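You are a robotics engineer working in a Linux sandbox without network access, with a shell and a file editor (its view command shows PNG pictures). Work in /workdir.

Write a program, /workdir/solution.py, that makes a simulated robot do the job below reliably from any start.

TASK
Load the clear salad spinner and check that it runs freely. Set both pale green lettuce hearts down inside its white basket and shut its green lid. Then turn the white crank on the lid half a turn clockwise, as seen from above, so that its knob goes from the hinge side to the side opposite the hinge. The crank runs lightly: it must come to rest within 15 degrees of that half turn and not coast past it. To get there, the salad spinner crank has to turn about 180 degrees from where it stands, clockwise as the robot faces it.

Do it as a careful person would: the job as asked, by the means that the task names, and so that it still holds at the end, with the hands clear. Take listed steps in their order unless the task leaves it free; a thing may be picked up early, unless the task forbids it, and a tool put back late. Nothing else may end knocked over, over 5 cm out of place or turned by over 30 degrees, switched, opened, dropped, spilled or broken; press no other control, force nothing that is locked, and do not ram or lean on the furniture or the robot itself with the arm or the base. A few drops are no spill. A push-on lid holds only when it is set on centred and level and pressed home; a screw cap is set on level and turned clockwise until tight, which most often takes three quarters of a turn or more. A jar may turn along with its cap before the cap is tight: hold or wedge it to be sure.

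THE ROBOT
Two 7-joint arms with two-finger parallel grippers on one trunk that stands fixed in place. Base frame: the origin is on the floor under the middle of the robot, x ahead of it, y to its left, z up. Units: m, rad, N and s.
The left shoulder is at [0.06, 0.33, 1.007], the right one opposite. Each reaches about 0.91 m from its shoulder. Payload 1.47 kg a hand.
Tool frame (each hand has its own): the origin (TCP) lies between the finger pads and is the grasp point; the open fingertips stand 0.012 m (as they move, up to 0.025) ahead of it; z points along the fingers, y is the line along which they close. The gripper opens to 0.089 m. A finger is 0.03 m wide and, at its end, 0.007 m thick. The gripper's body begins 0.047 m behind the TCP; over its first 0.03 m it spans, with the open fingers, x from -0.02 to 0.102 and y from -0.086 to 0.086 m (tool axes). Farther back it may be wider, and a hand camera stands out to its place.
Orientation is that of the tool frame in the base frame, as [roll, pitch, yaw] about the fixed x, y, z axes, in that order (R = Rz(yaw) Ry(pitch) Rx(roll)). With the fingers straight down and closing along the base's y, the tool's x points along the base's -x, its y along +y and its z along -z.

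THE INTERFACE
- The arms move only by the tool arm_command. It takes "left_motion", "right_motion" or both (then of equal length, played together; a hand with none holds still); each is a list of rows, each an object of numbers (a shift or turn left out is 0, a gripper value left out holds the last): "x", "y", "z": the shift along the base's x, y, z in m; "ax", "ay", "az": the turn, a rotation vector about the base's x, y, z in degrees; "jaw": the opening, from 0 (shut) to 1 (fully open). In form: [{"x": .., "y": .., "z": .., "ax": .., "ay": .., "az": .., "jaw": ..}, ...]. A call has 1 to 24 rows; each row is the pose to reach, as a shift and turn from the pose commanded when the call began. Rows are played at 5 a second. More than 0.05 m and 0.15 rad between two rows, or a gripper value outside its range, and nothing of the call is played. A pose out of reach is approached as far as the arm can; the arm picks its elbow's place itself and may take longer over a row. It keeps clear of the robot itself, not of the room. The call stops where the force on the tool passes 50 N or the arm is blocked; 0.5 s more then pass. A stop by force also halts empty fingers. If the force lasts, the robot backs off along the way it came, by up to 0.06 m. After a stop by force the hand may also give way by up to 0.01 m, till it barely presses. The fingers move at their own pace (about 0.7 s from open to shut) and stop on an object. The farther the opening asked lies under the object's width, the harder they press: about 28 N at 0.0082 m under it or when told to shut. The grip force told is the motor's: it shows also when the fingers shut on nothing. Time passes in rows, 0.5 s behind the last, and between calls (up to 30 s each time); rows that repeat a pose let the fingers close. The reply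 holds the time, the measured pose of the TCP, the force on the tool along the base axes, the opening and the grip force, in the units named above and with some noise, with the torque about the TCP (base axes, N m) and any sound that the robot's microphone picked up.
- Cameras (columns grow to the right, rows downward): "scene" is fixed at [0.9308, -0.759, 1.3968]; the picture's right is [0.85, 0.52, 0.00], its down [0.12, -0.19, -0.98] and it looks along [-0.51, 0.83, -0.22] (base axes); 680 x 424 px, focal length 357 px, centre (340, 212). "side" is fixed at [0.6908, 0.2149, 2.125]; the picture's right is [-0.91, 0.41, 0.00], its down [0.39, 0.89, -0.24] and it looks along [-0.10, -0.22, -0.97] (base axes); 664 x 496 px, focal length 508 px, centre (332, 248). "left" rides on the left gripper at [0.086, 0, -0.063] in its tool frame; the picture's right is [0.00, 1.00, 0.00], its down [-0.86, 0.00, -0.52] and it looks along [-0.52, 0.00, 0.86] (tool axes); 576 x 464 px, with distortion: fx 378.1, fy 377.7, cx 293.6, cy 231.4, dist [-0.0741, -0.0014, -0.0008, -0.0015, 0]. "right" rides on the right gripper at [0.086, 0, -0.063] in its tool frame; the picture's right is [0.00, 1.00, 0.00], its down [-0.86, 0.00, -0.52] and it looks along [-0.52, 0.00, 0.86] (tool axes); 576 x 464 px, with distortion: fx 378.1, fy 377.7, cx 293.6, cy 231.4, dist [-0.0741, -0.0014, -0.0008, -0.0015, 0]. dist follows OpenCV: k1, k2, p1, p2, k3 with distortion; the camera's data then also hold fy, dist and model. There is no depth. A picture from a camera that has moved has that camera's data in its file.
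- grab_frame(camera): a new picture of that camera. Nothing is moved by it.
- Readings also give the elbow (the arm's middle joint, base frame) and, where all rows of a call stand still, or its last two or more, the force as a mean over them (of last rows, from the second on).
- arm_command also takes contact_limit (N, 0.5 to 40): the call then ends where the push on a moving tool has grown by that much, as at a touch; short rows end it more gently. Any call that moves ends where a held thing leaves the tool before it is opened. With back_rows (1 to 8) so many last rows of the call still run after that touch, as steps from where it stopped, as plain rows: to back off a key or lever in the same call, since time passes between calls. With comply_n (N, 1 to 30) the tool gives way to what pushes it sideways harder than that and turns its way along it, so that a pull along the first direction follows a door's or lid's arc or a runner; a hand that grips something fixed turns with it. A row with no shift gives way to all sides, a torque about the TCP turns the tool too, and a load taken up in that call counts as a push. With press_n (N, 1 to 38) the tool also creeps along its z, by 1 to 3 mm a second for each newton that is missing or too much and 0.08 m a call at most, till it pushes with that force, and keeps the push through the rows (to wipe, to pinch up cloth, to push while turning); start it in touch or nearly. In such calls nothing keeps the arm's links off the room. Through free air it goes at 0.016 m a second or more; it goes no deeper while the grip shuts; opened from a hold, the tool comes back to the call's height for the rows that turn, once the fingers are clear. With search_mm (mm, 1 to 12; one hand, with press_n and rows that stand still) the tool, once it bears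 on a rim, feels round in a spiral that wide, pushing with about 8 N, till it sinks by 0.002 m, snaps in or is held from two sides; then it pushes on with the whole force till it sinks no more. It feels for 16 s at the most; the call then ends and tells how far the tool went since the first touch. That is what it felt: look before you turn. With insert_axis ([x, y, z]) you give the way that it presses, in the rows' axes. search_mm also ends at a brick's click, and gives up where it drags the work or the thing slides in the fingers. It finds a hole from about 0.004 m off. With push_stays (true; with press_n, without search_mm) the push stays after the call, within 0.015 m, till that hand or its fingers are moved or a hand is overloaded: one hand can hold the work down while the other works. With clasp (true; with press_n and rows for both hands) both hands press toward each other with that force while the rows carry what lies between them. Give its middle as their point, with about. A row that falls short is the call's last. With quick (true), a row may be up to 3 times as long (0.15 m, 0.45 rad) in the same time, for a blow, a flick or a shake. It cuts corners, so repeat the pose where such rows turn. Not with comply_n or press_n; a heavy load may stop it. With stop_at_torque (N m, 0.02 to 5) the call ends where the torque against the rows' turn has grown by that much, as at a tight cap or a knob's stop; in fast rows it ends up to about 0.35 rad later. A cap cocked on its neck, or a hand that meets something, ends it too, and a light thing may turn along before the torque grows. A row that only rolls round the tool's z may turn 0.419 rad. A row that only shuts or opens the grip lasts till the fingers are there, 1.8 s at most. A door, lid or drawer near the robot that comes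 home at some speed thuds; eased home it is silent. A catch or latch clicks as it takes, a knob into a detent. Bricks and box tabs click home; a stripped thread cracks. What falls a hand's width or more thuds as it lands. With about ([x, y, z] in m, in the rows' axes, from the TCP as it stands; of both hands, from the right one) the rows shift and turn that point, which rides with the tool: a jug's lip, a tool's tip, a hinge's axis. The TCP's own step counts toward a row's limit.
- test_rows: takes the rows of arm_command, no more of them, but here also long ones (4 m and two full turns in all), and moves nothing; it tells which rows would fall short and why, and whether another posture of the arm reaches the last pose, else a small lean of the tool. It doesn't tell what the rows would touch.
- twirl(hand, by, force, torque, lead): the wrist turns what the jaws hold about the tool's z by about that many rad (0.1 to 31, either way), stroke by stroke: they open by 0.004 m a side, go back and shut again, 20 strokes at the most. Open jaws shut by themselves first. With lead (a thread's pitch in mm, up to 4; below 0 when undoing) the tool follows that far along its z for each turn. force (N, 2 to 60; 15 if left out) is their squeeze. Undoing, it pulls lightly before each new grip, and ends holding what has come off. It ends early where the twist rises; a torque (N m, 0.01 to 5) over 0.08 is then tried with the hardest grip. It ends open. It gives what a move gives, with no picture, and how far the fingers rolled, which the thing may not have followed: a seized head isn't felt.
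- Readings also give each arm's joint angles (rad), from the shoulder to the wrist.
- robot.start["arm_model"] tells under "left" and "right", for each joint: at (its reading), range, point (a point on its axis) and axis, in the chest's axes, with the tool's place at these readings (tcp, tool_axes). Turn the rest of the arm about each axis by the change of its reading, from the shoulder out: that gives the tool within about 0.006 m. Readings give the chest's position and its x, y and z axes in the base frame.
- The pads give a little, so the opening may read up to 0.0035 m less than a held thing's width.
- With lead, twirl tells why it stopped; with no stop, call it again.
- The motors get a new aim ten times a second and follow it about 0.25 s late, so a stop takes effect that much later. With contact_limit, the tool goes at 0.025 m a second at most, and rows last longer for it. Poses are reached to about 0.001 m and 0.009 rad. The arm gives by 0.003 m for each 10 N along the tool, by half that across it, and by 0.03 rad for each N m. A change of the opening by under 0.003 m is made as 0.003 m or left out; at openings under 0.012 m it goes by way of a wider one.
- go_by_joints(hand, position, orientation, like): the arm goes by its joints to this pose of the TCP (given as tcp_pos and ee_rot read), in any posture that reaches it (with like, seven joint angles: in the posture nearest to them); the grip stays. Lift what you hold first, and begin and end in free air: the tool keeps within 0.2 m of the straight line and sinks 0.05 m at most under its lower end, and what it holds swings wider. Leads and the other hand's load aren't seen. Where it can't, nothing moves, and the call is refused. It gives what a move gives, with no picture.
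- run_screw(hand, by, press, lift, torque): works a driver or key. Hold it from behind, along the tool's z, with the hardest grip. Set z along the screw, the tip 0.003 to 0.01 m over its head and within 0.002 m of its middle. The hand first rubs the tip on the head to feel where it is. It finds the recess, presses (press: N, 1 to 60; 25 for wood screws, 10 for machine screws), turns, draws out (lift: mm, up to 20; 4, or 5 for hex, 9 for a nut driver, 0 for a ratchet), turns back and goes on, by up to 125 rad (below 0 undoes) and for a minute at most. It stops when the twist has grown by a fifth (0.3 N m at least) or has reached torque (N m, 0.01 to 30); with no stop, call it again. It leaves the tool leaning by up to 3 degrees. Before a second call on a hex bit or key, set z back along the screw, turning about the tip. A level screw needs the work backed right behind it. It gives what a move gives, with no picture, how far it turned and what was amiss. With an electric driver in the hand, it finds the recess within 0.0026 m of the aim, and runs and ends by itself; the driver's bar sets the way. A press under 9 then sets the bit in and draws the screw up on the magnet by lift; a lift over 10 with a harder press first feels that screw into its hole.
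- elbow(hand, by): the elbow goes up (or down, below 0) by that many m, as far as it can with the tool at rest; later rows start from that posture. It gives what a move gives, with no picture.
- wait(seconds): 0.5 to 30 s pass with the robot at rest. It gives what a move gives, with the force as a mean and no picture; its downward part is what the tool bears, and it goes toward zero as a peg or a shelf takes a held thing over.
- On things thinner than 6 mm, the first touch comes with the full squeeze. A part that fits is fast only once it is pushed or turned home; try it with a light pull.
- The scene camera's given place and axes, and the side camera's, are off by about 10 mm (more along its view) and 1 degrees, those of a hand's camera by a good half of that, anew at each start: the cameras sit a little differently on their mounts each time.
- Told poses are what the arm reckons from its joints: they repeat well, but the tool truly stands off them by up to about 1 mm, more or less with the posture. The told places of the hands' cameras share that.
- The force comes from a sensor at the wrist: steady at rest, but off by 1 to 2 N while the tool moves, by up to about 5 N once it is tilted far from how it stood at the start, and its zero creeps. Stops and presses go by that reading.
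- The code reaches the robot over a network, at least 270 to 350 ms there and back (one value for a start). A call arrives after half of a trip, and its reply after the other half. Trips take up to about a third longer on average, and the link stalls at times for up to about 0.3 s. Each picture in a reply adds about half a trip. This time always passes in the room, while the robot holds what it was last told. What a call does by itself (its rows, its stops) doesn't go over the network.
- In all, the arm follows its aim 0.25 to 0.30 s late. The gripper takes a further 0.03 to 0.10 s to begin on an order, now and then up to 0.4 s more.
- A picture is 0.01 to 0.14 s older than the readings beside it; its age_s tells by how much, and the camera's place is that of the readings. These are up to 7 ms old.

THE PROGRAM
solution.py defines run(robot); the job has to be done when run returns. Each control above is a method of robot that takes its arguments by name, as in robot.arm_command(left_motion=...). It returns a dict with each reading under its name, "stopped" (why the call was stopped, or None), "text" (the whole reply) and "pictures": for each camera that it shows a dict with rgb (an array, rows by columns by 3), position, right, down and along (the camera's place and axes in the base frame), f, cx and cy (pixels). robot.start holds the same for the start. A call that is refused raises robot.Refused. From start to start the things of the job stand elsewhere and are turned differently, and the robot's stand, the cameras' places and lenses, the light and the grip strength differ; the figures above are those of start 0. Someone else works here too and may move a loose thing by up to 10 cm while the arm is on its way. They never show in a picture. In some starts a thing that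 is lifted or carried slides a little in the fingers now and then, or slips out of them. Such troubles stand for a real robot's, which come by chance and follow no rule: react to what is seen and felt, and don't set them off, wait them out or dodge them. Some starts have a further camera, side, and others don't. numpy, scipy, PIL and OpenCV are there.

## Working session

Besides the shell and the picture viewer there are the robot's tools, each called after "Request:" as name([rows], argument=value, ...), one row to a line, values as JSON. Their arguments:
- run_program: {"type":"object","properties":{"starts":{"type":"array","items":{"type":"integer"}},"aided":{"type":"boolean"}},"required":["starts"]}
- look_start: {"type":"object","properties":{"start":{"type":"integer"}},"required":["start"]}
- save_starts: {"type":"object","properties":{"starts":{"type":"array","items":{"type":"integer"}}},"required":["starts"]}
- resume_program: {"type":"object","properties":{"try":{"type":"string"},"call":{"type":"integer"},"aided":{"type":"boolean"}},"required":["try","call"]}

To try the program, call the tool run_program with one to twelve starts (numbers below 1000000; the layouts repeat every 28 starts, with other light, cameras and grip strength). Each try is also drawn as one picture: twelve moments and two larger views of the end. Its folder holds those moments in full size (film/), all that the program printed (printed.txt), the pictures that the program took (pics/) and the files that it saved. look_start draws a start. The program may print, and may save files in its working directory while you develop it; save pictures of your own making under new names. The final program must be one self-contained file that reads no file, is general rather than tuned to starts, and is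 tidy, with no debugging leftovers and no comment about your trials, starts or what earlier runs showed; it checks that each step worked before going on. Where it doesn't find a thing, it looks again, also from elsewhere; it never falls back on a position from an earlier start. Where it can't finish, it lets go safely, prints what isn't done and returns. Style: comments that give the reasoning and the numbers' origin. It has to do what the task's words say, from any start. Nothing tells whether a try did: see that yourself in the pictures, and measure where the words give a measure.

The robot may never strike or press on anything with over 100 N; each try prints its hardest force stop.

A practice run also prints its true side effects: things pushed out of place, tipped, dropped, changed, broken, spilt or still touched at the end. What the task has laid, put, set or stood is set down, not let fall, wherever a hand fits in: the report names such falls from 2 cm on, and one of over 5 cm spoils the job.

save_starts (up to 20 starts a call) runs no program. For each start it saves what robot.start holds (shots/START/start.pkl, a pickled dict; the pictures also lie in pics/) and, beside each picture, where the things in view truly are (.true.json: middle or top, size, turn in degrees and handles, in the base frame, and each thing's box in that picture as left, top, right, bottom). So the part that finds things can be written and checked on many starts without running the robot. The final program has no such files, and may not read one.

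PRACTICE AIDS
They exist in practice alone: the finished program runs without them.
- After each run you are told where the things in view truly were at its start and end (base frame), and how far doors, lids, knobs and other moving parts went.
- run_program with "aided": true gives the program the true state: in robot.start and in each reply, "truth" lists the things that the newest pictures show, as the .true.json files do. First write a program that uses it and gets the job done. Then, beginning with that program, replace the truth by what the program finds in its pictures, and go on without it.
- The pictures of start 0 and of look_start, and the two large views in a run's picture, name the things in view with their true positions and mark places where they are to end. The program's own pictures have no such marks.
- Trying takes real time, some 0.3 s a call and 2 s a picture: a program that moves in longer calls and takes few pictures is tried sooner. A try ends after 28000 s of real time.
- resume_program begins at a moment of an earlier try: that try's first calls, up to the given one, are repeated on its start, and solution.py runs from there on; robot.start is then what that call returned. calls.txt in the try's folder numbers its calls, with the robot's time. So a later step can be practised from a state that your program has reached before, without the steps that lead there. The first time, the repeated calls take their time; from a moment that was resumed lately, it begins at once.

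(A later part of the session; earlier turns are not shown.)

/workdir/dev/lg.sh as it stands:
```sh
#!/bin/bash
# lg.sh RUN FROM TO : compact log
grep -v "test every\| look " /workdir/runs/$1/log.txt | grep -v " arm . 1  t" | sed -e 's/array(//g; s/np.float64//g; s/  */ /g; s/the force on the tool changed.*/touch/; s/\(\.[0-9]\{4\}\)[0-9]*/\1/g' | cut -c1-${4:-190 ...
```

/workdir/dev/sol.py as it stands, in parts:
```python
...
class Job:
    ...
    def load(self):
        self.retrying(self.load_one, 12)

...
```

```bash
cd /workdir; dev/lg.sh 030_start165 45 140 200 | sed -e 's/ e 1\.[0-9]* q \[[^]]*\]//'
```

```text
60 arm R 15 t 113.1 p [0.3297, -0.3307, 1.3597] F [0.4, -0.1, -0.2] w 0.0659 0.2
61 go_ R 0 {'hand': 'right'} t 118.1 p [0.3304, -0.3298, 1.3599] F [-0.3, 0.1, 0.0] w 0.0659 0.1
63 arm L 10 t 122.2 p [0.5433, 0.0172, 1.2781] F [-0.6, 0.6, 0.5] w 0.0888 0.1
 # track [ 0.6522 -0.0447 -1.4816 90.4117]
66 arm L 10 t 127.2 p [0.3311, 0.3284, 1.3598] F [-0.6, 0.6, 0.2] w 0.0888 0.1
68 arm R 12 t 131.0 p [0.6148, -0.0624, 1.1267] F [0.2, -0.3, -0.2] w 0.0888 0.0
 # inside []
71 arm R 12 t 135.4 p [0.3296, -0.3305, 1.3603] F [0.0, -0.2, 0.0] w 0.0888 0.1
73 arm L 10 t 139.4 p [0.6312, 0.3827, 1.1041] F [-0.7, 0.0, 0.0] w 0.0888 0.1
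 # heart [0.6755 0.387 0.9313] 0.0026 True 0.0022
 # grasp left [ 0.6735 0.3869 0.9379 5. 8.6603 60. ] [ 0.667 0.3756 1.0117 5. 8.6603 60. ] 0.0641 10 0
 # shaft [ 0.6367 -0.065 1.0972 10.3911 -12.0703 12.6707] [ 0.6367 -0.065 0.9572 1.3161 -5.8539 12.6707]
78 arm L 11 t 145.9 p [0.6669, 0.3761, 1.0111] F [-0.6, -0.5, 0.2] w 0.064 0.1
 # still 1.0 1.0
80 arm L 8 {'contact_limit': 2.5} t 150.2 p [0.6728, 0.3869, 0.9376] F [-0.3, 0.1, -0.1] w 0.064 0.1
 # still 1.0 0.9924
87 wai L 0 {'seconds': 0.5} t 159.6 p [0.6738, 0.386, 0.9371] F [-0.4, 0.2, 0.7] w 0.0497 2.6
90 wai L 0 {'seconds': 0.5} t 163.3 p [0.6738, 0.386, 0.9372] F [-0.6, 0.0, 0.4] w 0.0491 6.6
91 arm L 4 t 165.0 p [0.6665, 0.3764, 1.0121] F [-0.6, 0.1, -0.9] w 0.0491 6.5
93 arm L 16 t 169.4 p [0.6385, -0.0645, 1.0967] F [-0.2, 1.1, -0.9] w 0.0491 6.2
94 arm L 17 {'contact_limit': 2} t 176.4 p [0.6357, -0.0659, 0.9531] F [-0.3, -0.2, 0.1] w 0.0491 6.5 stopped in row 17 (left hand): touch
 # landed -0.0041
96 arm L 11 t 180.8 p [0.6362, -0.0652, 1.097] F [-0.4, -0.3, -0.5] w 0.0591 0.0
98 arm L 9 t 183.9 p [0.6172, -0.0225, 1.127] F [-0.5, -0.3, 0.0] w 0.0888 0.1
 # inside [([ 0.6366, -0.0685, 0.9473]), (0.0026))]
101 arm L 13 t 188.6 p [0.3308, 0.3294, 1.3601] F [0.2, -0.5, -0.3] w 0.0888 0.0
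103 arm R 9 t 191.7 p [0.5439, -0.1052, 1.2769] F [-0.7, 0.2, 0.5] w 0.0888 0.0
 # track [ 0.6512 -0.0478 -0.6387 90.2798]
106 arm R 9 t 195.6 p [0.3297, -0.3294, 1.359] F [0.2, -0.2, 0.3] w 0.0888 0.2
108 arm L 11 t 199.0 p [0.2997, 0.4202, 1.361] F [-0.9, 0.0, 0.3] w 0.0888 0.0
111 arm L 13 t 203.7 p [0.4504, 0.3608, 1.3598] F [-0.7, 0.4, 0.5] w 0.0888 0.0
114 arm L 10 t 207.8 p [0.4196, 0.2194, 1.3601] F [0.0, 0.2, 0.0] w 0.0888 0.0
117 arm L 11 t 212.0 p [0.3304, 0.3303, 1.3598] F [-0.8, 0.3, -0.3] w 0.0888 0.1
119 arm R 11 t 215.5 p [0.3007, -0.4212, 1.3605] F [-0.6, 0.0, 0.2] w 0.0888 0.1
122 arm R 13 t 220.2 p [0.4505, -0.3595, 1.3602] F [-0.5, 0.1, -0.1] w 0.0888 0.0
125 arm R 10 t 224.3 p [0.4195, -0.2194, 1.36] F [-0.3, 0.2, 0.2] w 0.0888 0.1
128 arm R 11 t 228.8 p [0.3302, -0.3304, 1.3607] F [-0.3, 0.2, 0.9] w 0.0888 0.0
 # survey [ 0.6518 -0.0491 -0.1972 90.1355] [[ 0.8268, -0.2732, 0.9311])] 0.9090
130 arm R 14 t 234.4 p [0.7926, -0.2959, 1.1043] F [0.4, 0.3, 0.9] w 0.0888 0.1
 # heart [ 0.8268 -0.2732 0.9311] 0.0028 True 6.5309e-05
 # grasp right [ 0.8239 -0.2735 0.9381 16.5808 11.1839 34. ] [ 0.8026 -0.2878 1.0086 16.5808 11.1839 34. ] 0.0757 20 0
 # shaft [ 0.6568 -0.0141 1.0954 8.3878 23.5509 70.3963] [ 0.6568 -0.0141 0.9554 8.3878 23.5509 70.3963]
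135 arm R 3 t 239.3 p [0.8033, -0.2883, 1.0064] F [-0.1, 0.5, 0.0] w 0.0759 0.0
 # still 1.0 1.0
137 arm R 8 {'contact_limit': 2.5} t 243.4 p [0.8197, -0.2753, 0.9514] F [-0.4, 0.6, 1.1] w 0.0759 0.2 stopped in row 8 (right hand): touch
138 arm R 4 t 245.0 p [0.8022, -0.2884, 1.0083] F [-0.4, 0.4, -0.1] w 0.0759 0.0
140 arm R 3 t 247.0 p [0.7932, -0.2965, 1.1029] F [-0.1, 0.2, 0.3] w 0.0888 0.1
 # heart [ 0.8265 -0.2733 0.9311] 0.0028 True 0.0002
 # grasp right [ 0.8185 -0.2756 0.9394 45.0109 3.8749 10. ] [ 0.8178 -0.2709 1.0142 45.0109 3.8749 10. ] 0.0601 45 -4
 # shaft [ 0.6573 -0.017 1.1041 15.1511 20.7712 40.3963] [ 0.6573 -0.017 0.9641 15.1511 20.7712 40.3963]
145 arm R 7 t 252.7 p [0.817, -0.2706, 1.0145] F [-0.3, 0.3, 0.2] w 0.0599 0.0
146 arm R 8 {'contact_limit': 2.5} t 256.4 p [0.8187, -0.2753, 0.9537] F [-0.3, 0.2, 0.8] w 0.0599 0.5 stopped in row 8 (right hand): touch
147 arm R 4 t 258.0 p [0.8178, -0.2703, 1.014] F [-0.5, 0.1, -0.2] w 0.0599 0.1
149 arm R 7 t 260.7 p [0.7922, -0.2963, 1.1023] F [-0.4, 0.5, 0.2] w 0.0888 0.1
 # heart [ 0.8267 -0.2734 0.9311] 0.0028 True 0.0001
 # grasp right [ 0.8228 -0.2776 0.944 16.0796 14.9147 -4. ] [ 0.8022 -0.2967 1.0136 16.0796 14.9147 -4. ] 0.0660 15 16
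 # shaft [ 0.6482 -0.013 1.1044 12.3793 3.9689 -49.6037] [ 0.6482 -0.013 0.9644 12.3793 3.9689 -49.6037]
154 arm R 7 t 266.7 p [0.8026, -0.2967, 1.0139] F [-0.3, 0.0, 0.4] w 0.0659 0.0
155 arm R 8 {'contact_limit': 2.5} t 270.1 p [0.8169, -0.2833, 0.9626] F [-0.5, 0.3, 0.7] w 0.0659 0.1 stopped in row 7 (right hand): touch
156 arm R 3 t 271.5 p [0.8025, -0.297, 1.0132] F [-0.6, 0.3, -0.3] w 0.0659 0.1
158 arm R 7 t 274.1 p [0.7926, -0.2958, 1.103] F [-0.6, 0.4, 0.2] w 0.0888 0.0
 # heart [ 0.8267 -0.2734 0.9311] 0.0028 True 5.0595e-05
 # grasp right [ 0.8238 -0.2737 0.9381 16.961 10.5984 -148. ] [ 0.8021 -0.2873 1.0086 16.961 10.5984 -148. ] 0.0745 -20 0
 # shaft [ 0.6584 -0.0127 1.0985 4.7705 15.1817 -109.6037] [ 0.6584 -0.0127 0.9585 -2.2971 11.4334 -109.6037]
163 arm R 14 t 281.1 p [0.7232, -0.2953, 1.2079] F [-0.2, -0.1, -0.3] w 0.0748 0.0
164 arm R 13 t 284.6 p [0.8022, -0.2875, 1.0093] F [-0.7, 0.3, 0.0] w 0.0748 0.1
165 arm R 8 {'contact_limit': 2.5} t 288.3 p [0.8195, -0.276, 0.9514] F [-0.4, 0.2, 1.1] w 0.0748 0.1 stopped in row 8 (right hand): touch
166 arm R 4 t 289.9 p [0.8022, -0.288, 1.008] F [-0.3, 0.0, -0.4] w 0.0748 0.1
168 arm R 24 t 296.1 p [0.3293, -0.3299, 1.3603] F [-0.4, 0.0, 0.0] w 0.0748 0.2
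170 arm R 9 t 299.5 p [0.5448, -0.1115, 1.277] F [-0.7, 0.0, 0.2] w 0.0888 0.0
 # track [ 0.652 -0.049 -0.3061 89.9917]
173 arm R 10 t 304.4 p [0.6147, -0.0669, 1.128] F [-0.4, 0.3, 0.0] w 0.0888 0.0
 # inside [([ 0.6363, -0.0692, 0.9471]), (0.0026))]
176 arm R 12 t 308.9 p [0.3295, -0.33, 1.3596] F [0.2, 0.7, -0.2] w 0.0888 0.0
178 arm L 11 t 312.3 p [0.3001, 0.4196, 1.36] F [-0.6, -0.2, 0.1] w 0.0888 0.0
181 arm L 13 t 316.9 p [0.4499, 0.3607, 1.36] F [-0.7, 0.4, 0.4] w 0.0888 0.0
184 arm L 10 t 321.3 p [0.4198, 0.22, 1.3602] F [0.1, 0.5, 0.1] w 0.0888 0.0
187 arm L 11 t 325.6 p [0.3304, 0.3296, 1.3602] F [-0.5, 0.4, 0.3] w 0.0888 0.1
189 arm R 11 t 329.9 p [0.3005, -0.4198, 1.3596] F [-0.6, -0.2, 0.1] w 0.0888 0.0
192 arm R 13 t 334.6 p [0.4506, -0.3602, 1.3601] F [-0.8, 0.0, 0.0] w 0.0888 0.0
195 arm R 10 t 338.7 p [0.4194, -0.2195, 1.36] F [-0.5, 0.2, 0.1] w 0.0888 0.1
198 arm R 11 t 343.2 p [0.3304, -0.3309, 1.3604] F [-0.3, 0.0, 0.2] w 0.0888 0.0
 # survey [ 0.6518 -0.0494 -0.1624 90.0282] [[ 0.8271, -0.2736, 0.931 ])] 0.9090
200 arm R 14 t 349.5 p [0.793, -0.2967, 1.1023] F [-0.4, 0.0, 0.1] w 0.0888 0.0
 # heart [ 0.8267 -0.2729 0.931 ] 0.0028 True 0.0008
 # grasp right [ 0.822 -0.2707 0.9439 19.9015 -9.2158 22. ] [ 0.7966 -0.2589 1.0135 19.9015 -9.2158 22. ] 0.0683 15 -16
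 # shaft [ 0.665 -0.0154 1.1017 7.5416 14.2872 40.3709] [ 0.665 -0.0154 0.9617 7.5416 14.2872 40.3709]
205 arm R 6 t 355.1 p [0.7971, -0.2582, 1.0134] F [-0.3, 0.6, -0.3] w 0.068 0.1
 # still 1.0 0.8432
207 arm R 8 {'contact_limit': 2.5} t 359.4 p [0.8211, -0.2706, 0.9444] F [0.0, 0.5, 0.0] w 0.068 0.0
 # still 1.0 0.6724
209 arm R 4 t 361.8 p [0.797, -0.2594, 1.0142] F [-0.1, 0.3, 0.2] w 0.068 0.1
211 arm R 6 t 364.4 p [0.7929, -0.2963, 1.1025] F [-0.5, 0.2, 0.1] w 0.0888 0.0
 # heart [ 0.8268 -0.2731 0.931 ] 0.0028 True 0.0002
 # grasp right [ 0.82 -0.2702 0.9398 37.3479 -14.8705 -16. ] [ 0.775 -0.2522 0.997 37.3479 -14.8705 -16. ] 0.0726 40 -4
 # shaft [ 0.6725 -0.0175 1.1003 8.4016 29.4179 85.3709] [ 0.6725 -0.0175 0.9603 8.4016 29.4179 85.3709]
```

View /workdir/runs/030_start165/film.png

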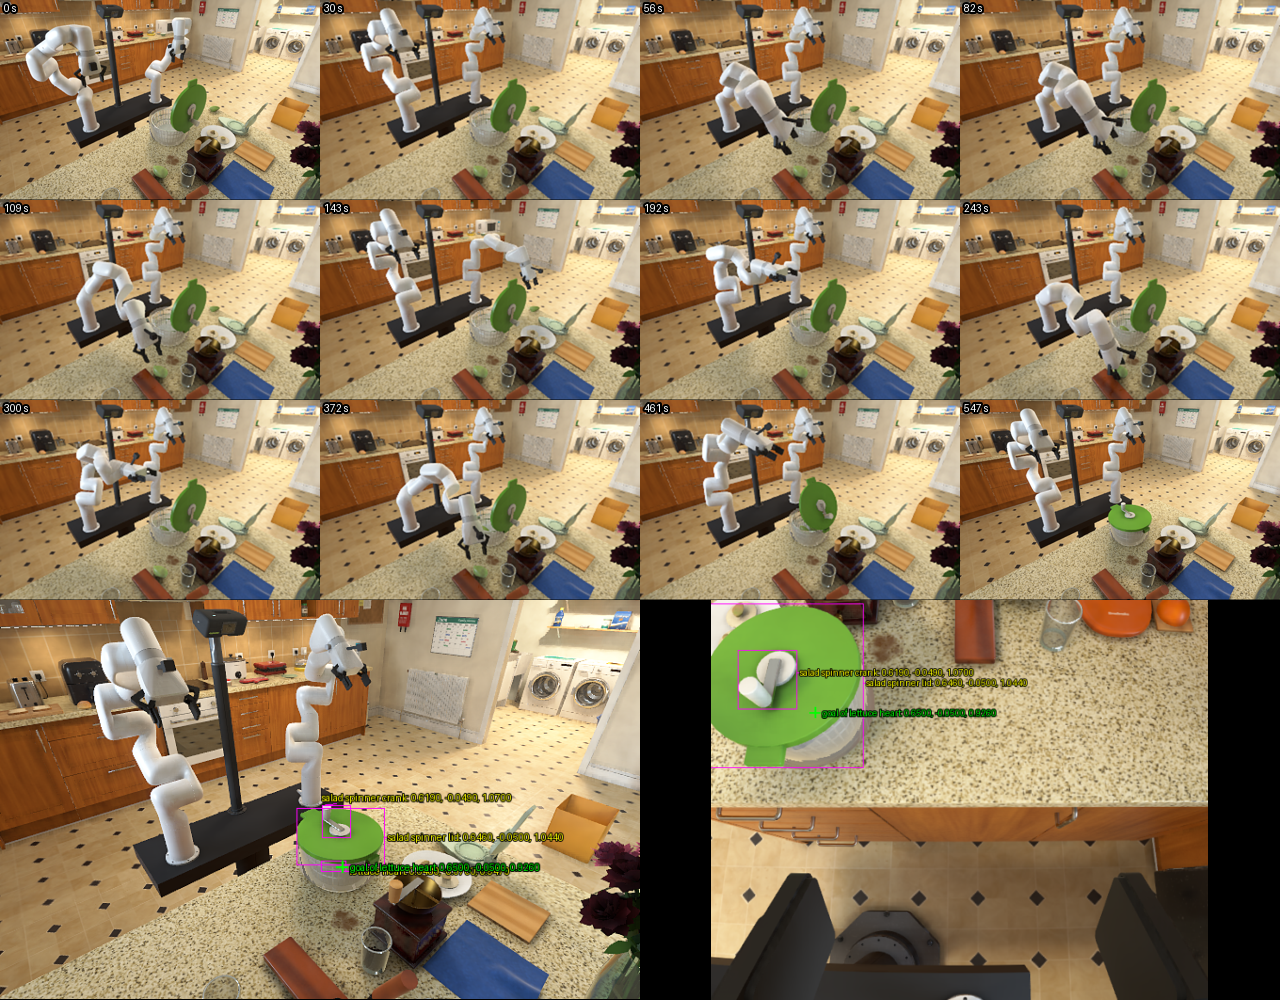

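```bash
cd /workdir; dev/lg.sh 030_start165 18 44 200 | sed -e 's/ e 1\.[0-9]* q \[[^]]*\]//'; echo ...; dev/lg.sh 030_start165 141 160 200 | sed -e 's/ e 1\.[0-9]* q \[[^]]*\]//'; grep -n "passed its limit" runs/030_start165/log.txt | sed -e 's/  */ /g' | cut -c1-420; ls runs/030_start165/pics | head -40 | tr '\n' ' '; grep " look " runs/030_start165/log.txt | tr '\n' ';' | cut -c1-1200
```

```text
 # grasp right [ 0.8224 -0.274 0.9416 21.0853 -4.4055 10. ] [ 0.7955 -0.2683 1.0113 21.0853 -4.4055 10. ] 0.0606 20 -8
 # shaft [ 0.6792 -0.0636 1.1014 15.3994 -2.6191 40.5419] [ 0.6792 -0.0636 0.9614 15.3994 -2.6191 40.5419]
28 arm R 7 t 59.0 p [0.7959, -0.2681, 1.01] F [0.2, 0.0, 0.1] w 0.0608 0.1
 # still 1.0 1.0
30 arm R 8 {'contact_limit': 2.5} t 63.4 p [0.8197, -0.2729, 0.9502] F [-0.3, 0.3, 1.4] w 0.0608 0.1 stopped in row 8 (right hand): touch
31 arm R 4 t 65.2 p [0.795, -0.2694, 1.0115] F [-0.4, 0.0, 0.0] w 0.0608 0.0
33 arm R 7 t 68.2 p [0.7919, -0.2958, 1.1032] F [-0.1, 0.2, 0.0] w 0.0888 0.0
 # heart [ 0.8261 -0.2734 0.9313] 0.0028 True 0.0004
 # grasp right [ 0.8222 -0.2751 0.9387 28.1908 10.2606 20. ] [ 0.8222 -0.2751 1.0137 28.1908 10.2606 20. ] 0.0665 30 0
 # shaft [ 0.6644 -0.0196 1.1008 10.947 11.8812 25.5419] [ 0.6644 -0.0196 0.9608 10.947 11.8812 25.5419]
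38 arm R 4 t 73.0 p [0.8221, -0.2761, 1.0137] F [-0.4, 0.0, 0.9] w 0.0667 0.2
39 arm R 8 {'contact_limit': 2.5} t 76.6 p [0.8223, -0.2745, 0.9546] F [-0.5, 0.4, 0.8] w 0.0667 0.0 stopped in row 8 (right hand): touch
40 arm R 3 t 78.0 p [0.8217, -0.2752, 1.0129] F [0.1, -0.2, -0.4] w 0.0667 0.1
42 arm R 3 t 80.0 p [0.7923, -0.2969, 1.1039] F [-0.1, -0.1, 0.2] w 0.0888 0.0
 # heart [ 0.8262 -0.2734 0.9313] 0.0028 True 0.0001
 # grasp right [ 0.8233 -0.2719 0.94 18.4382 -8.7196 -14. ] [ 0.7997 -0.2607 1.0103 18.4382 -8.7196 -14. ] 0.0713 20 -4
 # shaft [ 0.664 -0.076 1.1003 12.0267 -9.9679 10.5419] [ 0.664 -0.076 0.9603 12.0267 -9.9679 10.5419]
47 arm R 13 t 86.5 p [0.8002, -0.2603, 1.0108] F [0.1, 0.4, 0.3] w 0.0707 0.0
48 arm R 8 {'contact_limit': 2.5} t 90.4 p [0.8203, -0.2701, 0.9492] F [-0.4, 0.3, 0.5] w 0.0707 0.1 stopped in row 8 (right hand): touch
49 arm R 4 t 92.0 p [0.799, -0.2611, 1.0108] F [0.1, -0.3, -0.3] w 0.0707 0.1
51 arm R 14 t 96.9 p [0.7926, -0.2964, 1.103] F [-0.2, -0.2, 0.0] w 0.0888 0.1
 # heart [ 0.8264 -0.2732 0.9313] 0.0028 True 0.0002
 # grasp right [ 0.8196 -0.2736 0.938 44.8904 -3.139 -4. ] [ 0.7667 -0.2699 0.9911 44.8904 -3.139 -4. ] 0.0663 45 0
 # shaft [ 0.6695 -0.0762 1.1031 23.9916 -13.9069 -4.4581] [ 0.6695 -0.0762 0.9631 23.9916 -13.9069 -4.4581]
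56 arm R 10 t 103.2 p [0.7661, -0.27, 0.9911] F [-0.1, -0.1, -0.1] w 0.0659 0.1
57 arm R 8 {'contact_limit': 2.5} t 106.6 p [0.8052, -0.2737, 0.9549] F [0.1, -0.3, 2.4] w 0.0659 0.6 stopped in row 7 (right hand): touch
58 arm R 3 t 108.8 p [0.7663, -0.2682, 0.9893] F [-0.1, -0.3, 0.1] w 0.0659 0.1
...
216 arm R 14 t 371.5 p [0.7745, -0.2519, 0.9966] F [-0.3, 0.2, 0.0] w 0.0729 0.1
217 arm R 8 {'contact_limit': 2.5} t 375.4 p [0.814, -0.2666, 0.9473] F [-0.3, 1.5, 0.2] w 0.0729 0.0 stopped in row 8 (right hand): touch
218 arm R 4 t 377.0 p [0.7744, -0.2543, 0.9967] F [-0.5, 0.1, -0.4] w 0.0729 0.1
220 arm R 12 t 380.9 p [0.7929, -0.2951, 1.1037] F [-0.6, 0.3, 0.1] w 0.0888 0.1
 # heart [ 0.8267 -0.2731 0.931 ] 0.0028 True 2.6772e-05
 # grasp right [ 0.8222 -0.2711 0.944 19.5677 -9.9048 20. ] [ 0.7972 -0.2585 1.0136 19.5677 -9.9048 20. ] 0.0676 15 -16
 # shaft [ 0.6652 -0.0156 1.1017 7.5416 14.2872 40.3709] [ 0.6652 -0.0156 0.9617 7.5416 14.2872 40.3709]
225 arm R 6 t 386.7 p [0.7973, -0.2583, 1.013] F [-0.1, 0.9, -0.2] w 0.068 0.0
226 arm R 8 {'contact_limit': 2.5} t 390.5 p [0.8222, -0.2712, 0.9438] F [-0.2, 0.4, 0.1] w 0.068 0.0
232 wai R 0 {'seconds': 0.5} t 399.1 p [0.8222, -0.2734, 0.9464] F [0.5, -0.5, 3.2] w 0.0529 0.8
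235 wai R 0 {'seconds': 0.5} t 403.0 p [0.8225, -0.2742, 0.9469] F [0.1, -1.5, 4.0] w 0.0505 2.1
239 wai R 0 {'seconds': 0.5} t 409.6 p [0.8219, -0.2716, 0.9439] F [0.1, 0.2, 0.4] w 0.0435 7.9
240 arm R 4 t 411.2 p [0.7973, -0.2577, 1.0131] F [0.1, 0.4, -1.0] w 0.0435 8.3
242 arm R 14 t 415.3 p [0.6626, -0.1711, 1.3025] F [-0.5, 0.6, -0.8] w 0.0435 7.8
243 arm R 13 t 419.7 p [0.6659, -0.0159, 1.1008] F [0.2, 0.2, -0.6] w 0.0435 7.9
244 arm R 17 {'contact_limit': 2} t 426.4 p [0.6651, -0.0156, 0.965] F [0.0, 0.6, 0.2] w 0.0435 7.5 stopped in row 16 (right hand): touch
 # landed 0.0033
246 arm R 10 t 431.4 p [0.6654, -0.0162, 1.1014] F [0.0, 0.4, 0.1] w 0.0529 0.0
248 arm R 5 t 433.6 p [0.614, -0.0665, 1.1267] F [-0.4, 0.3, -0.2] w 0.0888 0.0
 # inside [([ 0.6651, -0.008 , 0.947 ]), (0.0030)), ([ 0.6361, -0.0683, 0.947 ]), (0.0026))]
344:283 arm R 24 {'contact_limit': 12} t 496.0 p [0.5509, -0.0506, 1.0766] F [-0.3, 0.2, 2.1] w 0.0 21.5 e 1.24 q [1.3, 0.6, -1.2, 1.3, 0.6, 1.6, -0.3] heard: click stopped in row 13 (right hand): the force on the tool passed its limit at 50 N (the readings are from after th
000_left.json 000_left.png 000_right.json 000_right.png 000_scene.json 000_scene.png 000_side.json 000_side.png 008_left.json 008_left.png 011_left.json 011_left.png 013_left.json 013_left.png 017_right.json 017_right.png 020_right.json 020_right.png 022_right.json 022_right.png 027_right.json 027_right.png 031_right.json 031_right.png 037_right.json 037_right.png 043_right.json 043_right.png 054_right.json 054_right.png 066_right.json 066_right.png 081_left.json 081_left.png 087_right.json 087_right.png 093_left.json 093_left.png 099_left.json 099_left.png 6 look left # 2;8 look left # 3;10 look left # 4;13 look right # 5;15 look right # 6;17 look right # 7;21 look right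 # 8;24 look right # 9;29 look right # 10;34 look right # 11;43 look right # 12;52 look right # 13;64 look left # 14;69 look right # 15;74 look left # 16;79 look left # 17;81 look left # 18;99 look left # 19;104 look right # 20;109 look left # 21;112 look left # 22;115 look left # 23;120 look right # 24;123 look right # 25;126 look right # 26;131 look right # 27;136 look right # 28;141 look right # 29;150 look right # 30;159 look right # 31;171 look right # 32;174 look right # 33;179 look left # 34;182 look left # 35;185 look left # 36;190 look right # 37;193 look right # 38;196 look right # 39;201 look right # 40;206 look right # 41;208 look right # 42;212 look right # 43;221 look right # 44;249 look right # 45;252 look right # 46;255 look right # 47;264 look right # 48;267 look right # 49;270 look right # 50;279 look right # 51;289 look right # 52;302 look right # 53;
```

```bash
cd /workdir; python - <<'EOF'
import pickle, cv2, numpy as np
P=pickle.load(open('runs/030_start165/log.pkl','rb'))
ims=[P[i]['pic']['rgb'][...,::-1] for i in (9,10,41,42)]
cv2.imwrite('view/m.png',np.vstack([np.hstack(ims[:2]),np.hstack(ims[2:])]))
EOF
sed -n 338,352p runs/030_start165/log.txt | sed -e 's/  */ /g' | cut -c1-330; grep -h -B1 -A3 "# press" runs/030_start1{45,58,66,67,40}/log.txt | sed -e 's/  */ /g; s/ e 1\.[0-9]* q \[[^]]*\]//' | cut -c1-200
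```

```text
278 arm R 13 t 484.9 p [0.5648, -0.0689, 1.2953] F [-0.3, 0.1, 0.3] w 0.0888 0.0 e 1.27 q [2.0, 0.6, -2.0, 1.5, 0.6, 1.1, -0.1]
279 look right # 51
 # track [ 0.6516 -0.0504 -0.16 3.3597]
280 test every row is in reach
281 arm R 12 t 490.2 p [0.5517, -0.05, 1.117] F [-0.3, 0.4, 0.0] w 0.0 22.3 e 1.24 q [1.2, 0.6, -1.2, 1.1, 0.6, 1.7, -0.3]
282 arm R 5 {'contact_limit': 3} t 492.6 p [0.5515, -0.0512, 1.0867] F [-0.1, 0.4, 1.4] w 0.0 22.2 e 1.24 q [1.3, 0.6, -1.2, 1.2, 0.6, 1.7, -0.3] stopped in row 4 (right hand): the force on the tool changed by as much as was asked; the commanded pose now l
283 arm R 24 {'contact_limit': 12} t 496.0 p [0.5509, -0.0506, 1.0766] F [-0.3, 0.2, 2.1] w 0.0 21.5 e 1.24 q [1.3, 0.6, -1.2, 1.3, 0.6, 1.6, -0.3] heard: click stopped in row 13 (right hand): the force on the tool passed its limit at 50 N (the readings are from after th
 # press 12 0.009545986268149065 -0.0005540137318509331
284 arm R 3 t 497.6 p [0.552, -0.051, 1.0971] F [0.2, 0.3, 0.0] w 0.0 22.8 e 1.24 q [1.3, 0.6, -1.2, 1.2, 0.6, 1.7, -0.3]
285 arm R 3 {'contact_limit': 3} t 499.7 p [0.5508, -0.05, 1.0765] F [0.2, 0.0, 0.4] w 0.0 22.3 e 1.24 q [1.3, 0.6, -1.2, 1.3, 0.5, 1.6, -0.3] stopped in row 3 (right hand): the force on the tool changed by as much as was asked; the commanded pose now l
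 # felt -0.000654013731850922
286 arm R 3 t 501.2 p [0.5521, -0.0508, 1.1164] F [0.0, 0.1, 0.1] w 0.0 22.6 e 1.24 q [1.2, 0.6, -1.2, 1.1, 0.5, 1.7, -0.3]
287 test every row is in reach
288 arm R 9 t 504.5 p [0.5945, -0.0679, 1.2547] F [-0.2, 0.6, -0.2] w 0.0888 0.0 e 1.28 q [1.6, 0.3, -1.4, 1.3, 0.4, 1.3, -0.2]
289 look right # 52
113 arm L 24 {'contact_limit': 12} t 220.4 p [0.5516, 0.0516, 1.0855] F [1.1, 0.0, 3.3] w 0.0 14.9 stopped in row 14 (left hand): the force on the tool changed by as much as was asked; the commanded p
 # press 12 0.01006394652183995 0.009063946521839839
114 arm L 2 t 221.7 p [0.5516, 0.0518, 1.0933] F [0.4, -0.1, -0.3] w 0.0 16.8
115 arm L 3 {'contact_limit': 3} t 223.7 p [0.5516, 0.0517, 1.0762] F [0.3, -0.6, 0.4] w 0.0 14.6 heard: click stopped in row 3 (left hand): the force on the tool changed by as much as was asked; the 
 # felt -0.00023605347816002542
--
124 arm R 24 {'contact_limit': 12} t 245.3 p [0.5504, -0.0007, 1.0761] F [-0.4, -0.1, 0.8] w 0.0 21.0 stopped in row 12 (right hand): the force on the tool changed by as much as was asked; the command
 # press 12 -0.00015552054499545775 -0.00015552054499545775
125 arm R 3 t 247.5 p [0.5509, 0.0017, 1.0951] F [-0.8, 0.0, 0.2] w 0.0 18.3
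126 arm R 3 {'contact_limit': 3} t 249.5 p [0.5508, 0.0008, 1.0763] F [-0.5, -0.2, 0.6] w 0.0 18.2 stopped in row 3 (right hand): the force on the tool changed by as much as was asked; the commanded p
 # felt 4.447945500452022e-05
--
117 arm L 24 {'contact_limit': 12} t 230.1 p [0.5499, -0.0019, 1.076] F [0.6, -0.2, 1.7] w 0.0 19.0 heard: click stopped in row 20 (left hand): the force on the tool changed by as much as was asked; t
 # press 12 0.008621013582271075 -0.0010789864177289665
118 arm L 3 t 231.5 p [0.5501, -0.0012, 1.0969] F [0.2, -0.2, -0.1] w 0.0 18.2
119 arm L 3 {'contact_limit': 3} t 233.7 p [0.5499, -0.0016, 1.076] F [-0.2, 0.0, 0.8] w 0.0 19.1 stopped in row 3 (left hand): the force on the tool changed by as much as was asked; the commanded pos
 # felt -0.0010789864177289665
--
117 arm L 24 {'contact_limit': 12} t 225.6 p [0.592, 0.0184, 1.077] F [0.6, 0.3, 1.0] w 0.0 21.3 heard: click stopped in row 20 (left hand): the force on the tool changed by as much as was asked; the 
 # press 12 0.008701458120210281 -0.0012985418797897275
118 arm L 3 t 227.8 p [0.5939, 0.0174, 1.0967] F [0.5, -0.1, -0.1] w 0.0 22.6
119 arm L 3 {'contact_limit': 3} t 229.9 p [0.5928, 0.0179, 1.077] F [0.5, 0.1, 0.3] w 0.0 22.2 stopped in row 3 (left hand): the force on the tool changed by as much as was asked; the commanded pose 
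 # felt -0.0012985418797897275
--
118 arm R 24 {'contact_limit': 12} t 233.3 p [0.5511, -0.0513, 1.0761] F [0.4, 0.6, 1.1] w 0.0 16.0 stopped in row 9 (right hand): the force on the tool changed by as much as was asked; the commanded 
 # press 12 0.0004097587008746739 0.0004097587008746739
119 arm R 2 t 234.6 p [0.5526, -0.0522, 1.095] F [0.5, 0.5, -0.3] w 0.0 17.8
120 arm R 3 {'contact_limit': 3} t 236.5 p [0.552, -0.0518, 1.076] F [0.4, 0.2, 0.8] w 0.0 15.7 stopped in row 3 (right hand): the force on the tool changed by as much as was asked; the commanded pose
 # felt 0.00030975870087468493
```

View /workdir/view/m.png

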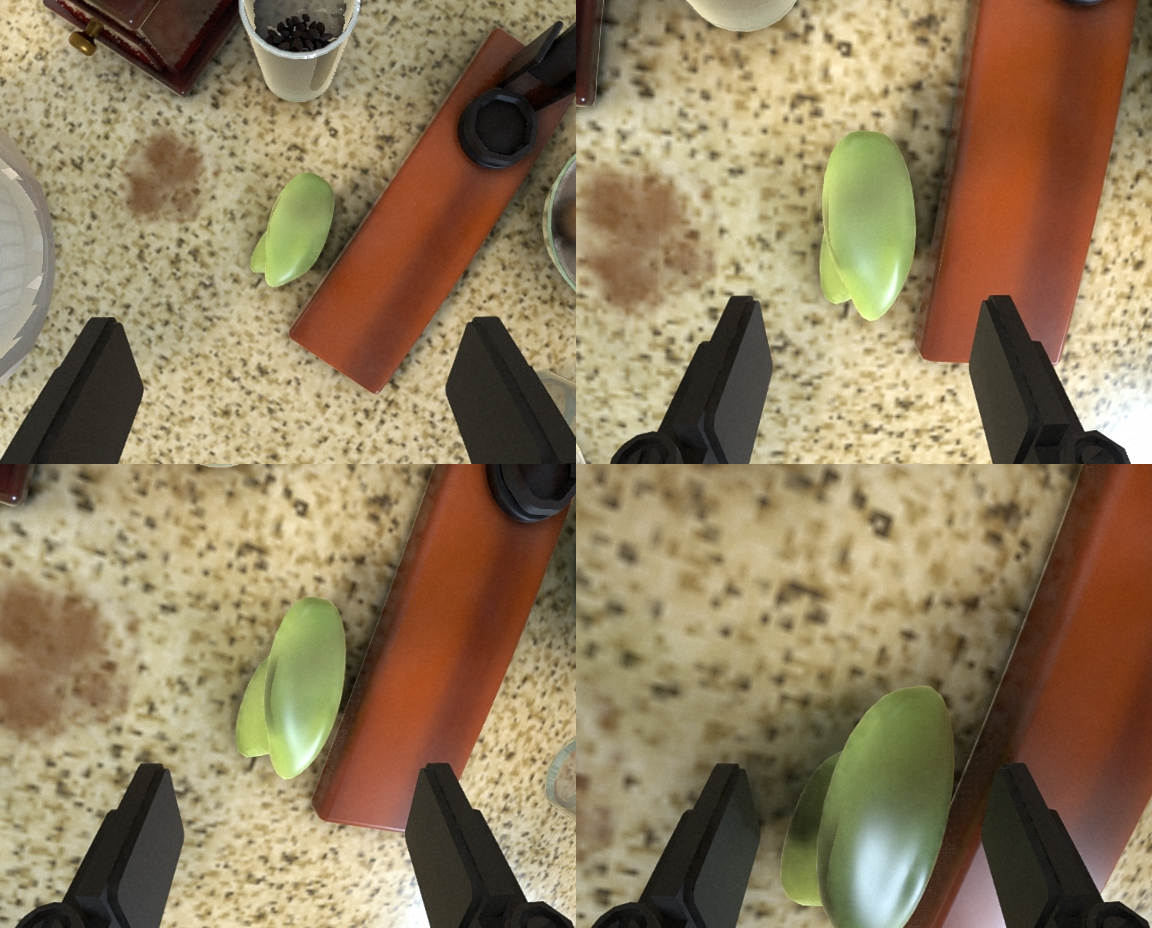

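```bash
cd /workdir; sed -n 344p runs/030_start165/log.txt | cut -c150-700; sed -n 280,284p runs/030_start165/calls.txt; cat > solution.py <<'EOF'
def run(robot):
    f=open('log.txt','w')
    for i in range(22):
        r = robot.arm_command(right_motion=[{'z': -0.001}]*2)
        extra=[l for l in r['text'].split('\n') if not l.startswith(('time','left_','right_','chest','left joints','right joints'))]
        print(i+1, r['right_tcp_pos'], r['right_ft_force'], r['right_width'], r['right_gripper_force'], extra, file=f)
        if r['stopped']: break
    r=robot.arm_command(right_motion=[{'z': 0.02},{'z':0.04}])
    f.close()
EOF
```

```text
eard: click stopped in row 13 (right hand): the force on the tool passed its limit at 50 N (the readings are from after th
280 486.8 s test_rows
281 490.2 s arm_command
282 492.6 s arm_command
283 496.0 s arm_command
284 497.6 s arm_command
```

Request:
resume_program(try="030_start165", call=282)

```text
start 165: the program ran to its end; ended at 521 s after 23 calls; force stops 0; side effects: none; picture: runs/031_start165/film.png
truly, at the start (base frame, m): lettuce heart middle [0.675, 0.39, 0.932], turned 64.0 degrees; salad spinner basket inside top [0.65, -0.05, 0.926], turned -90.0 degrees; lettuce heart middle [0.824, -0.272, 0.93], turned 9.0 degrees; salad spinner lid middle [0.782, -0.05, 1.172], turned to 90.0 degrees (shut 0.0, open 100.0); salad spinner crank middle [0.808, -0.05, 1.137], turned to -90.0 degrees (shut 0.0, open 360.0)
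truly, at the end (base frame, m): lettuce heart middle [0.639, -0.067, 0.947], turned 15.0 degrees; salad spinner basket inside top [0.651, -0.05, 0.926], turned -92.0 degrees; lettuce heart middle [0.663, -0.009, 0.946], turned 38.0 degrees; salad spinner lid middle [0.647, -0.05, 1.044], turned to -0.0 degrees (shut 0.0, open 100.0); salad spinner crank middle [0.682, -0.05, 1.07], turned to -90.0 degrees (shut 0.0, open 360.0); salad spinner basket middle [0.651, -0.05, 0.958], turned to 2.2 degrees (shut 0.0, open 360.0); salad spinner middle [0.657, -0.05, 0.975], turned -90.0 degrees; filled dumpling wrapper middle [0.825, 0.15, 0.931], turned -90.0 degrees; coffee mill crank middle [0.93, -0.149, 1.1], turned to 0.0 degrees (shut 0.0, open 360.0); coffee mill drawer middle [0.911, -0.08, 0.938], slid to 0.0 (shut 0.0, open 0.075); hand coffee mill middle [0.93, -0.08, 0.994], turned -90.0 degrees; peninsula top drawer middle [0.703, 0.134, 0.769], slid to 0.0 (shut 0.0, open 0.408); blue-sprig dumpling plate middle [0.86, 0.15, 0.919], turned -4.0 degrees; filled dumpling wrapper middle [0.895, 0.15, 0.931], turned -90.0 degrees; bean glass middle [0.93, -0.206, 0.953], turned -90.0 degrees
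truly, parts that move: salad spinner lid turns from 0 (shut) to 100 (open) degrees: 90 at the start, -0 to 90 on the way, -0 at the end; salad spinner crank turns from 0 (shut) to 360 (open) degrees: -90 at the start, -90 to -90 on the way, -90 at the end; salad spinner basket turns from 0 (shut) to 360 (open) degrees: -0 at the start, -0.1 to 2.3 on the way, 2.2 at the end; coffee mill crank turns from 0 (shut) to 360 (open) degrees: 0 at the start, 0 to 0 on the way, 0 at the end; nutcracker lever turns from 0 (shut) to 105 (open) degrees: 105 at the start, 105 to 105 on the way, 105 at the end; coffee mill drawer slides from 0 (shut) to 75 (open) mm: 0 at the start, 0 to 0 on the way, 0 at the end; peninsula top drawer slides from 0 (shut) to 408 (open) mm: 0 at the start, 0 to 0 on the way, 0 at the end; dumpling press lever turns from 0 (shut) to 105 (open) degrees: 105 at the start, 105 to 105 on the way, 105 at the end
```

```bash
cd /workdir; cut -c1-260 runs/031_start165/log.txt
```

```text
1 [0.5519, -0.0509, 1.0866] [-0.4, -0.8, 2.1] 0.0 22.3 []
2 [0.5515, -0.0507, 1.0861] [0.8, -0.1, 2.7] 0.0 22.2 []
3 [0.5515, -0.0505, 1.0857] [0.5, 0.0, 4.0] 0.0 22.5 []
4 [0.5515, -0.0505, 1.0853] [0.4, 0.0, 5.2] 0.0 21.5 []
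5 [0.5514, -0.0506, 1.085] [0.5, -0.1, 6.0] 0.0 21.9 []
6 [0.5514, -0.0506, 1.0846] [0.0, 0.2, 7.1] 0.0 21.8 []
7 [0.5513, -0.0505, 1.084] [0.1, 0.0, 8.3] 0.0 21.7 []
8 [0.5513, -0.0505, 1.0839] [0.0, 0.2, 8.8] 0.0 22.1 []
9 [0.5513, -0.0505, 1.0835] [0.0, 0.2, 10.0] 0.0 21.8 []
10 [0.5513, -0.0504, 1.0831] [-0.4, 0.4, 11.5] 0.0 22.0 []
11 [0.5507, -0.0504, 1.0764] [-0.7, -0.4, 2.5] 0.0 21.4 ['heard: click']
12 [0.5509, -0.0505, 1.0764] [-1.8, 1.1, 4.4] 0.0 22.4 []
13 [0.5509, -0.0505, 1.0764] [-0.8, 0.4, 5.6] 0.0 21.8 []
14 [0.5509, -0.0505, 1.0764] [-0.7, 0.6, 7.4] 0.0 22.2 []
15 [0.5509, -0.0505, 1.0764] [-1.0, 0.6, 8.9] 0.0 22.2 []
16 [0.5509, -0.0505, 1.0764] [-0.9, 0.6, 10.5] 0.0 22.2 []
17 [0.5509, -0.0505, 1.0764] [-1.5, 0.7, 12.1] 0.0 22.0 []
18 [0.5508, -0.0505, 1.0763] [-1.6, 0.8, 13.4] 0.0 21.9 []
19 [0.5508, -0.0505, 1.0763] [-1.7, 0.7, 15.7] 0.0 21.9 []
20 [0.5508, -0.0505, 1.0763] [-2.0, 0.5, 16.6] 0.0 21.8 []
21 [0.5508, -0.0505, 1.0763] [-2.2, 0.6, 18.2] 0.0 22.0 []
22 [0.5508, -0.0505, 1.0763] [-2.4, 0.8, 20.0] 0.0 22.6 []
```

```bash
cd /workdir; dev/lg.sh 030_start167 26 112 170 | sed -e 's/ e 1\.[0-9]* q \[[^]]*\]//' | grep -v "wai \|# still\|# heart"; echo; dev/lg.sh 030_start166 100 125 170 | sed -e 's/ e 1\.[0-9]* q \[[^]]*\]//'
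```

```text
42 arm R 4 t 79.7 p [0.583, -0.4566, 1.0128] F [0.0, 0.0, -0.7] w 0.0433 8.5
44 arm R 17 t 84.5 p [0.716, -0.0171, 1.0955] F [0.1, -0.1, -0.6] w 0.0433 8.9
45 arm R 17 {'contact_limit': 2} t 91.3 p [0.7157, -0.0186, 0.9541] F [-0.2, 0.0, 0.0] w 0.0433 8.7 stopped in row 17 (righ
 # landed -0.0020
47 arm R 10 t 95.6 p [0.7155, -0.018, 1.0969] F [-0.1, 0.0, 0.8] w 0.0536 0.1
49 arm R 9 t 98.8 p [0.6647, -0.015, 1.1259] F [-0.1, 0.0, 0.1] w 0.0883 0.0
 # inside [([ 0.7197, -0.0205, 0.9472]), (0.0029))]
52 arm R 13 t 104.1 p [0.3315, -0.33, 1.3606] F [-0.3, -0.2, 0.5] w 0.0883 0.1
54 arm L 10 t 108.3 p [0.5959, 0.0691, 1.2781] F [0.4, -0.6, -0.3] w 0.0888 0.0
 # track [ 0.7022 0.0022 -0.9998 90.2725]
57 arm L 12 t 113.0 p [0.6244, 0.4093, 1.1022] F [0.4, -0.4, -0.4] w 0.0888 0.1
 # grasp left [ 0.665 0.4141 0.9378 6.1566 7.8801 52. ] [ 0.657 0.4038 1.0117 6.1566 7.8801 52. ] 0.0637 10 0
 # shaft [ 0.7217 0.0316 1.0985 27.36 10.7171 32.9461] [ 0.7217 0.0316 0.9585 20.9796 13.5962 32.9461]
62 arm L 10 t 119.4 p [0.6572, 0.4032, 1.012] F [0.3, -0.1, -0.2] w 0.064 0.1
64 arm L 8 {'contact_limit': 2.5} t 124.6 p [0.6654, 0.4135, 0.9382] F [0.1, -0.2, -0.1] w 0.064 0.2
75 arm L 4 t 138.8 p [0.6568, 0.4035, 1.0113] F [-0.2, -0.3, -0.5] w 0.0489 6.1
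77 arm L 14 t 143.0 p [0.7217, 0.0319, 1.0984] F [0.3, -0.6, -0.4] w 0.0489 6.1
78 arm L 17 {'contact_limit': 2} t 149.9 p [0.722, 0.0312, 0.9566] F [-0.6, -1.1, -0.4] w 0.0489 5.6 stopped in row 17 (left
 # landed -0.0018
80 arm L 10 t 154.1 p [0.7221, 0.0308, 1.0979] F [0.3, -0.8, -0.2] w 0.0588 0.1
82 arm L 12 t 157.8 p [0.6649, 0.0216, 1.127] F [0.3, -0.2, -0.3] w 0.0888 0.0
 # inside [([0.728 , 0.0315, 0.9472]), 0.0028), ([ 0.719 , -0.022 , 0.9472]), 0.0030)]
85 arm L 10 t 162.0 p [0.5959, 0.0676, 1.2764] F [0.6, -0.7, 0.1] w 0.0888 0.0
 # track [ 0.702 0.0017 -0.68 90.3225]
88 arm L 6 t 166.3 p [0.7106, 0.0019, 1.2917] F [0.5, -0.7, -0.2] w 0.0799 0.2
 # track [ 0.6974 0.0147 -6.1772 90.4949]
90 arm L 3 t 168.6 p [0.7767, 0.0057, 1.3016] F [0.4, -0.6, -0.6] w 0.0799 0.0
91 arm L 5 {'contact_limit': 4} t 172.2 p [0.8255, 0.0011, 1.3115] F [0.4, -0.5, -0.7] w 0.0799 0.0
93 arm L 10 t 177.1 p [0.6864, 0.0148, 1.2762] F [0.6, -2.3, 2.3] w 0.0564 16.0
95 arm L 5 t 180.3 p [0.6099, 0.0251, 1.2303] F [0.8, -0.7, -0.8] w 0.076 0.0
97 arm L 9 t 183.4 p [0.5666, 0.0815, 1.3247] F [0.1, -1.0, -0.6] w 0.0888 0.0
 # track None
100 arm L 6 t 186.8 p [0.5454, 0.0134, 1.4009] F [0.6, 0.0, -0.2] w 0.0888 0.0
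 # track [ 0.6971 0.0054 -6.2065 42.0769]
103 arm L 14 t 191.9 p [0.5264, 0.0235, 1.2853] F [0.2, -0.3, 0.1] w 0.0601 0.0
 # track None
105 arm L 11 {'contact_limit': 4} t 197.4 p [0.6111, 0.0152, 1.2322] F [0.1, 0.0, 0.0] w 0.0601 0.1
107 arm L 12 t 202.9 p [0.5423, 0.0225, 1.0887] F [-1.4, 0.5, -1.5] w 0.0304 1.3
108 arm L 5 t 204.8 p [0.5397, 0.0215, 1.0642] F [0.3, -0.1, -0.1] w 0.03 0.0
110 arm L 5 t 208.8 p [0.4724, 0.0301, 1.106] F [0.4, -0.1, -0.2] w 0.0547 0.0
112 arm L 13 t 212.8 p [0.61, 0.0368, 1.2967] F [0.4, 0.0, -0.1] w 0.0888 0.1
 # track [ 0.6935 0.0059 -6.4518 3.1624]
115 arm L 11 t 218.1 p [0.5926, 0.0182, 1.1188] F [0.4, 0.2, -0.3] w 0.0 23.0
116 arm L 5 {'contact_limit': 3} t 220.7 p [0.592, 0.0186, 1.087] F [0.1, 0.2, 1.1] w 0.0 22.8 stopped in row 5 (left hand)
117 arm L 24 {'contact_limit': 12} t 225.6 p [0.592, 0.0184, 1.077] F [0.6, 0.3, 1.0] w 0.0 21.3 heard: click stopped in ro
 # press 12 0.0087 -0.0012
118 arm L 3 t 227.8 p [0.5939, 0.0174, 1.0967] F [0.5, -0.1, -0.1] w 0.0 22.6
119 arm L 3 {'contact_limit': 3} t 229.9 p [0.5928, 0.0179, 1.077] F [0.5, 0.1, 0.3] w 0.0 22.2 stopped in row 3 (left hand
 # felt -0.0012
120 arm L 3 t 231.4 p [0.5925, 0.0182, 1.1182] F [0.6, -0.1, -0.6] w 0.0 22.6
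122 arm L 11 t 235.1 p [0.6378, 0.0276, 1.2533] F [0.6, 0.2, -0.3] w 0.0888 0.0
 # track [ 0.6933 0.0061 -6.4861 0.4241]
 # knob 353.2398 0.2740
125 arm L 12 t 240.1 p [0.3297, 0.3301, 1.3597] F [0.5, -0.3, -0.4] w 0.0888 0.0
 # stroke right [ 0.7467 -0.0039 1.1073 28.9097 13.7198 173.2398] [ 0.6319 0.0156 1.1089 11.1275 6.7214 -5.4861] 0.0394
128 arm R 13 t 245.2 p [0.5373, -0.1763, 1.2626] F [0.0, 0.2, 0.7] w 0.0596 0.0
129 arm R 13 t 248.8 p [0.7464, -0.0209, 1.165] F [0.5, 0.6, -0.2] w 0.0596 0.1
130 arm R 7 {'contact_limit': 3} t 252.1 p [0.7464, -0.0044, 1.1076] F [0.0, 0.3, 0.6] w 0.0596 0.2
132 arm R 20 {'contact_limit': 10} t 258.4 p [0.7118, -0.0511, 1.1086] F [0.3, 0.5, 0.7] w 0.0396 0.0
133 arm R 20 {'contact_limit': 10} t 263.3 p [0.6531, -0.0411, 1.1091] F [0.2, 0.3, 0.3] w 0.0396 0.0
134 arm R 20 {'contact_limit': 10} t 268.1 p [0.6318, 0.0153, 1.1083] F [0.1, 0.2, 0.4] w 0.0396 0.1
136 arm R 4 t 271.2 p [0.6309, 0.0072, 1.1685] F [0.9, -0.1, 0.0] w 0.0596 0.1
138 arm R 13 t 275.2 p [0.3296, -0.3301, 1.3602] F [0.0, 0.3, 0.4] w 0.0596 0.1
140 arm L 12 t 278.9 p [0.6372, 0.028, 1.2563] F [0.3, 0.4, 0.1] w 0.0888 0.2
 # track [ 0.6935 0.0058 -6.346 0.7361]
 # knob 174.9278 178.7261
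143 arm L 12 t 283.6 p [0.3295, 0.3292, 1.3584] F [0.6, -0.3, -0.6] w 0.0888 0.1
```

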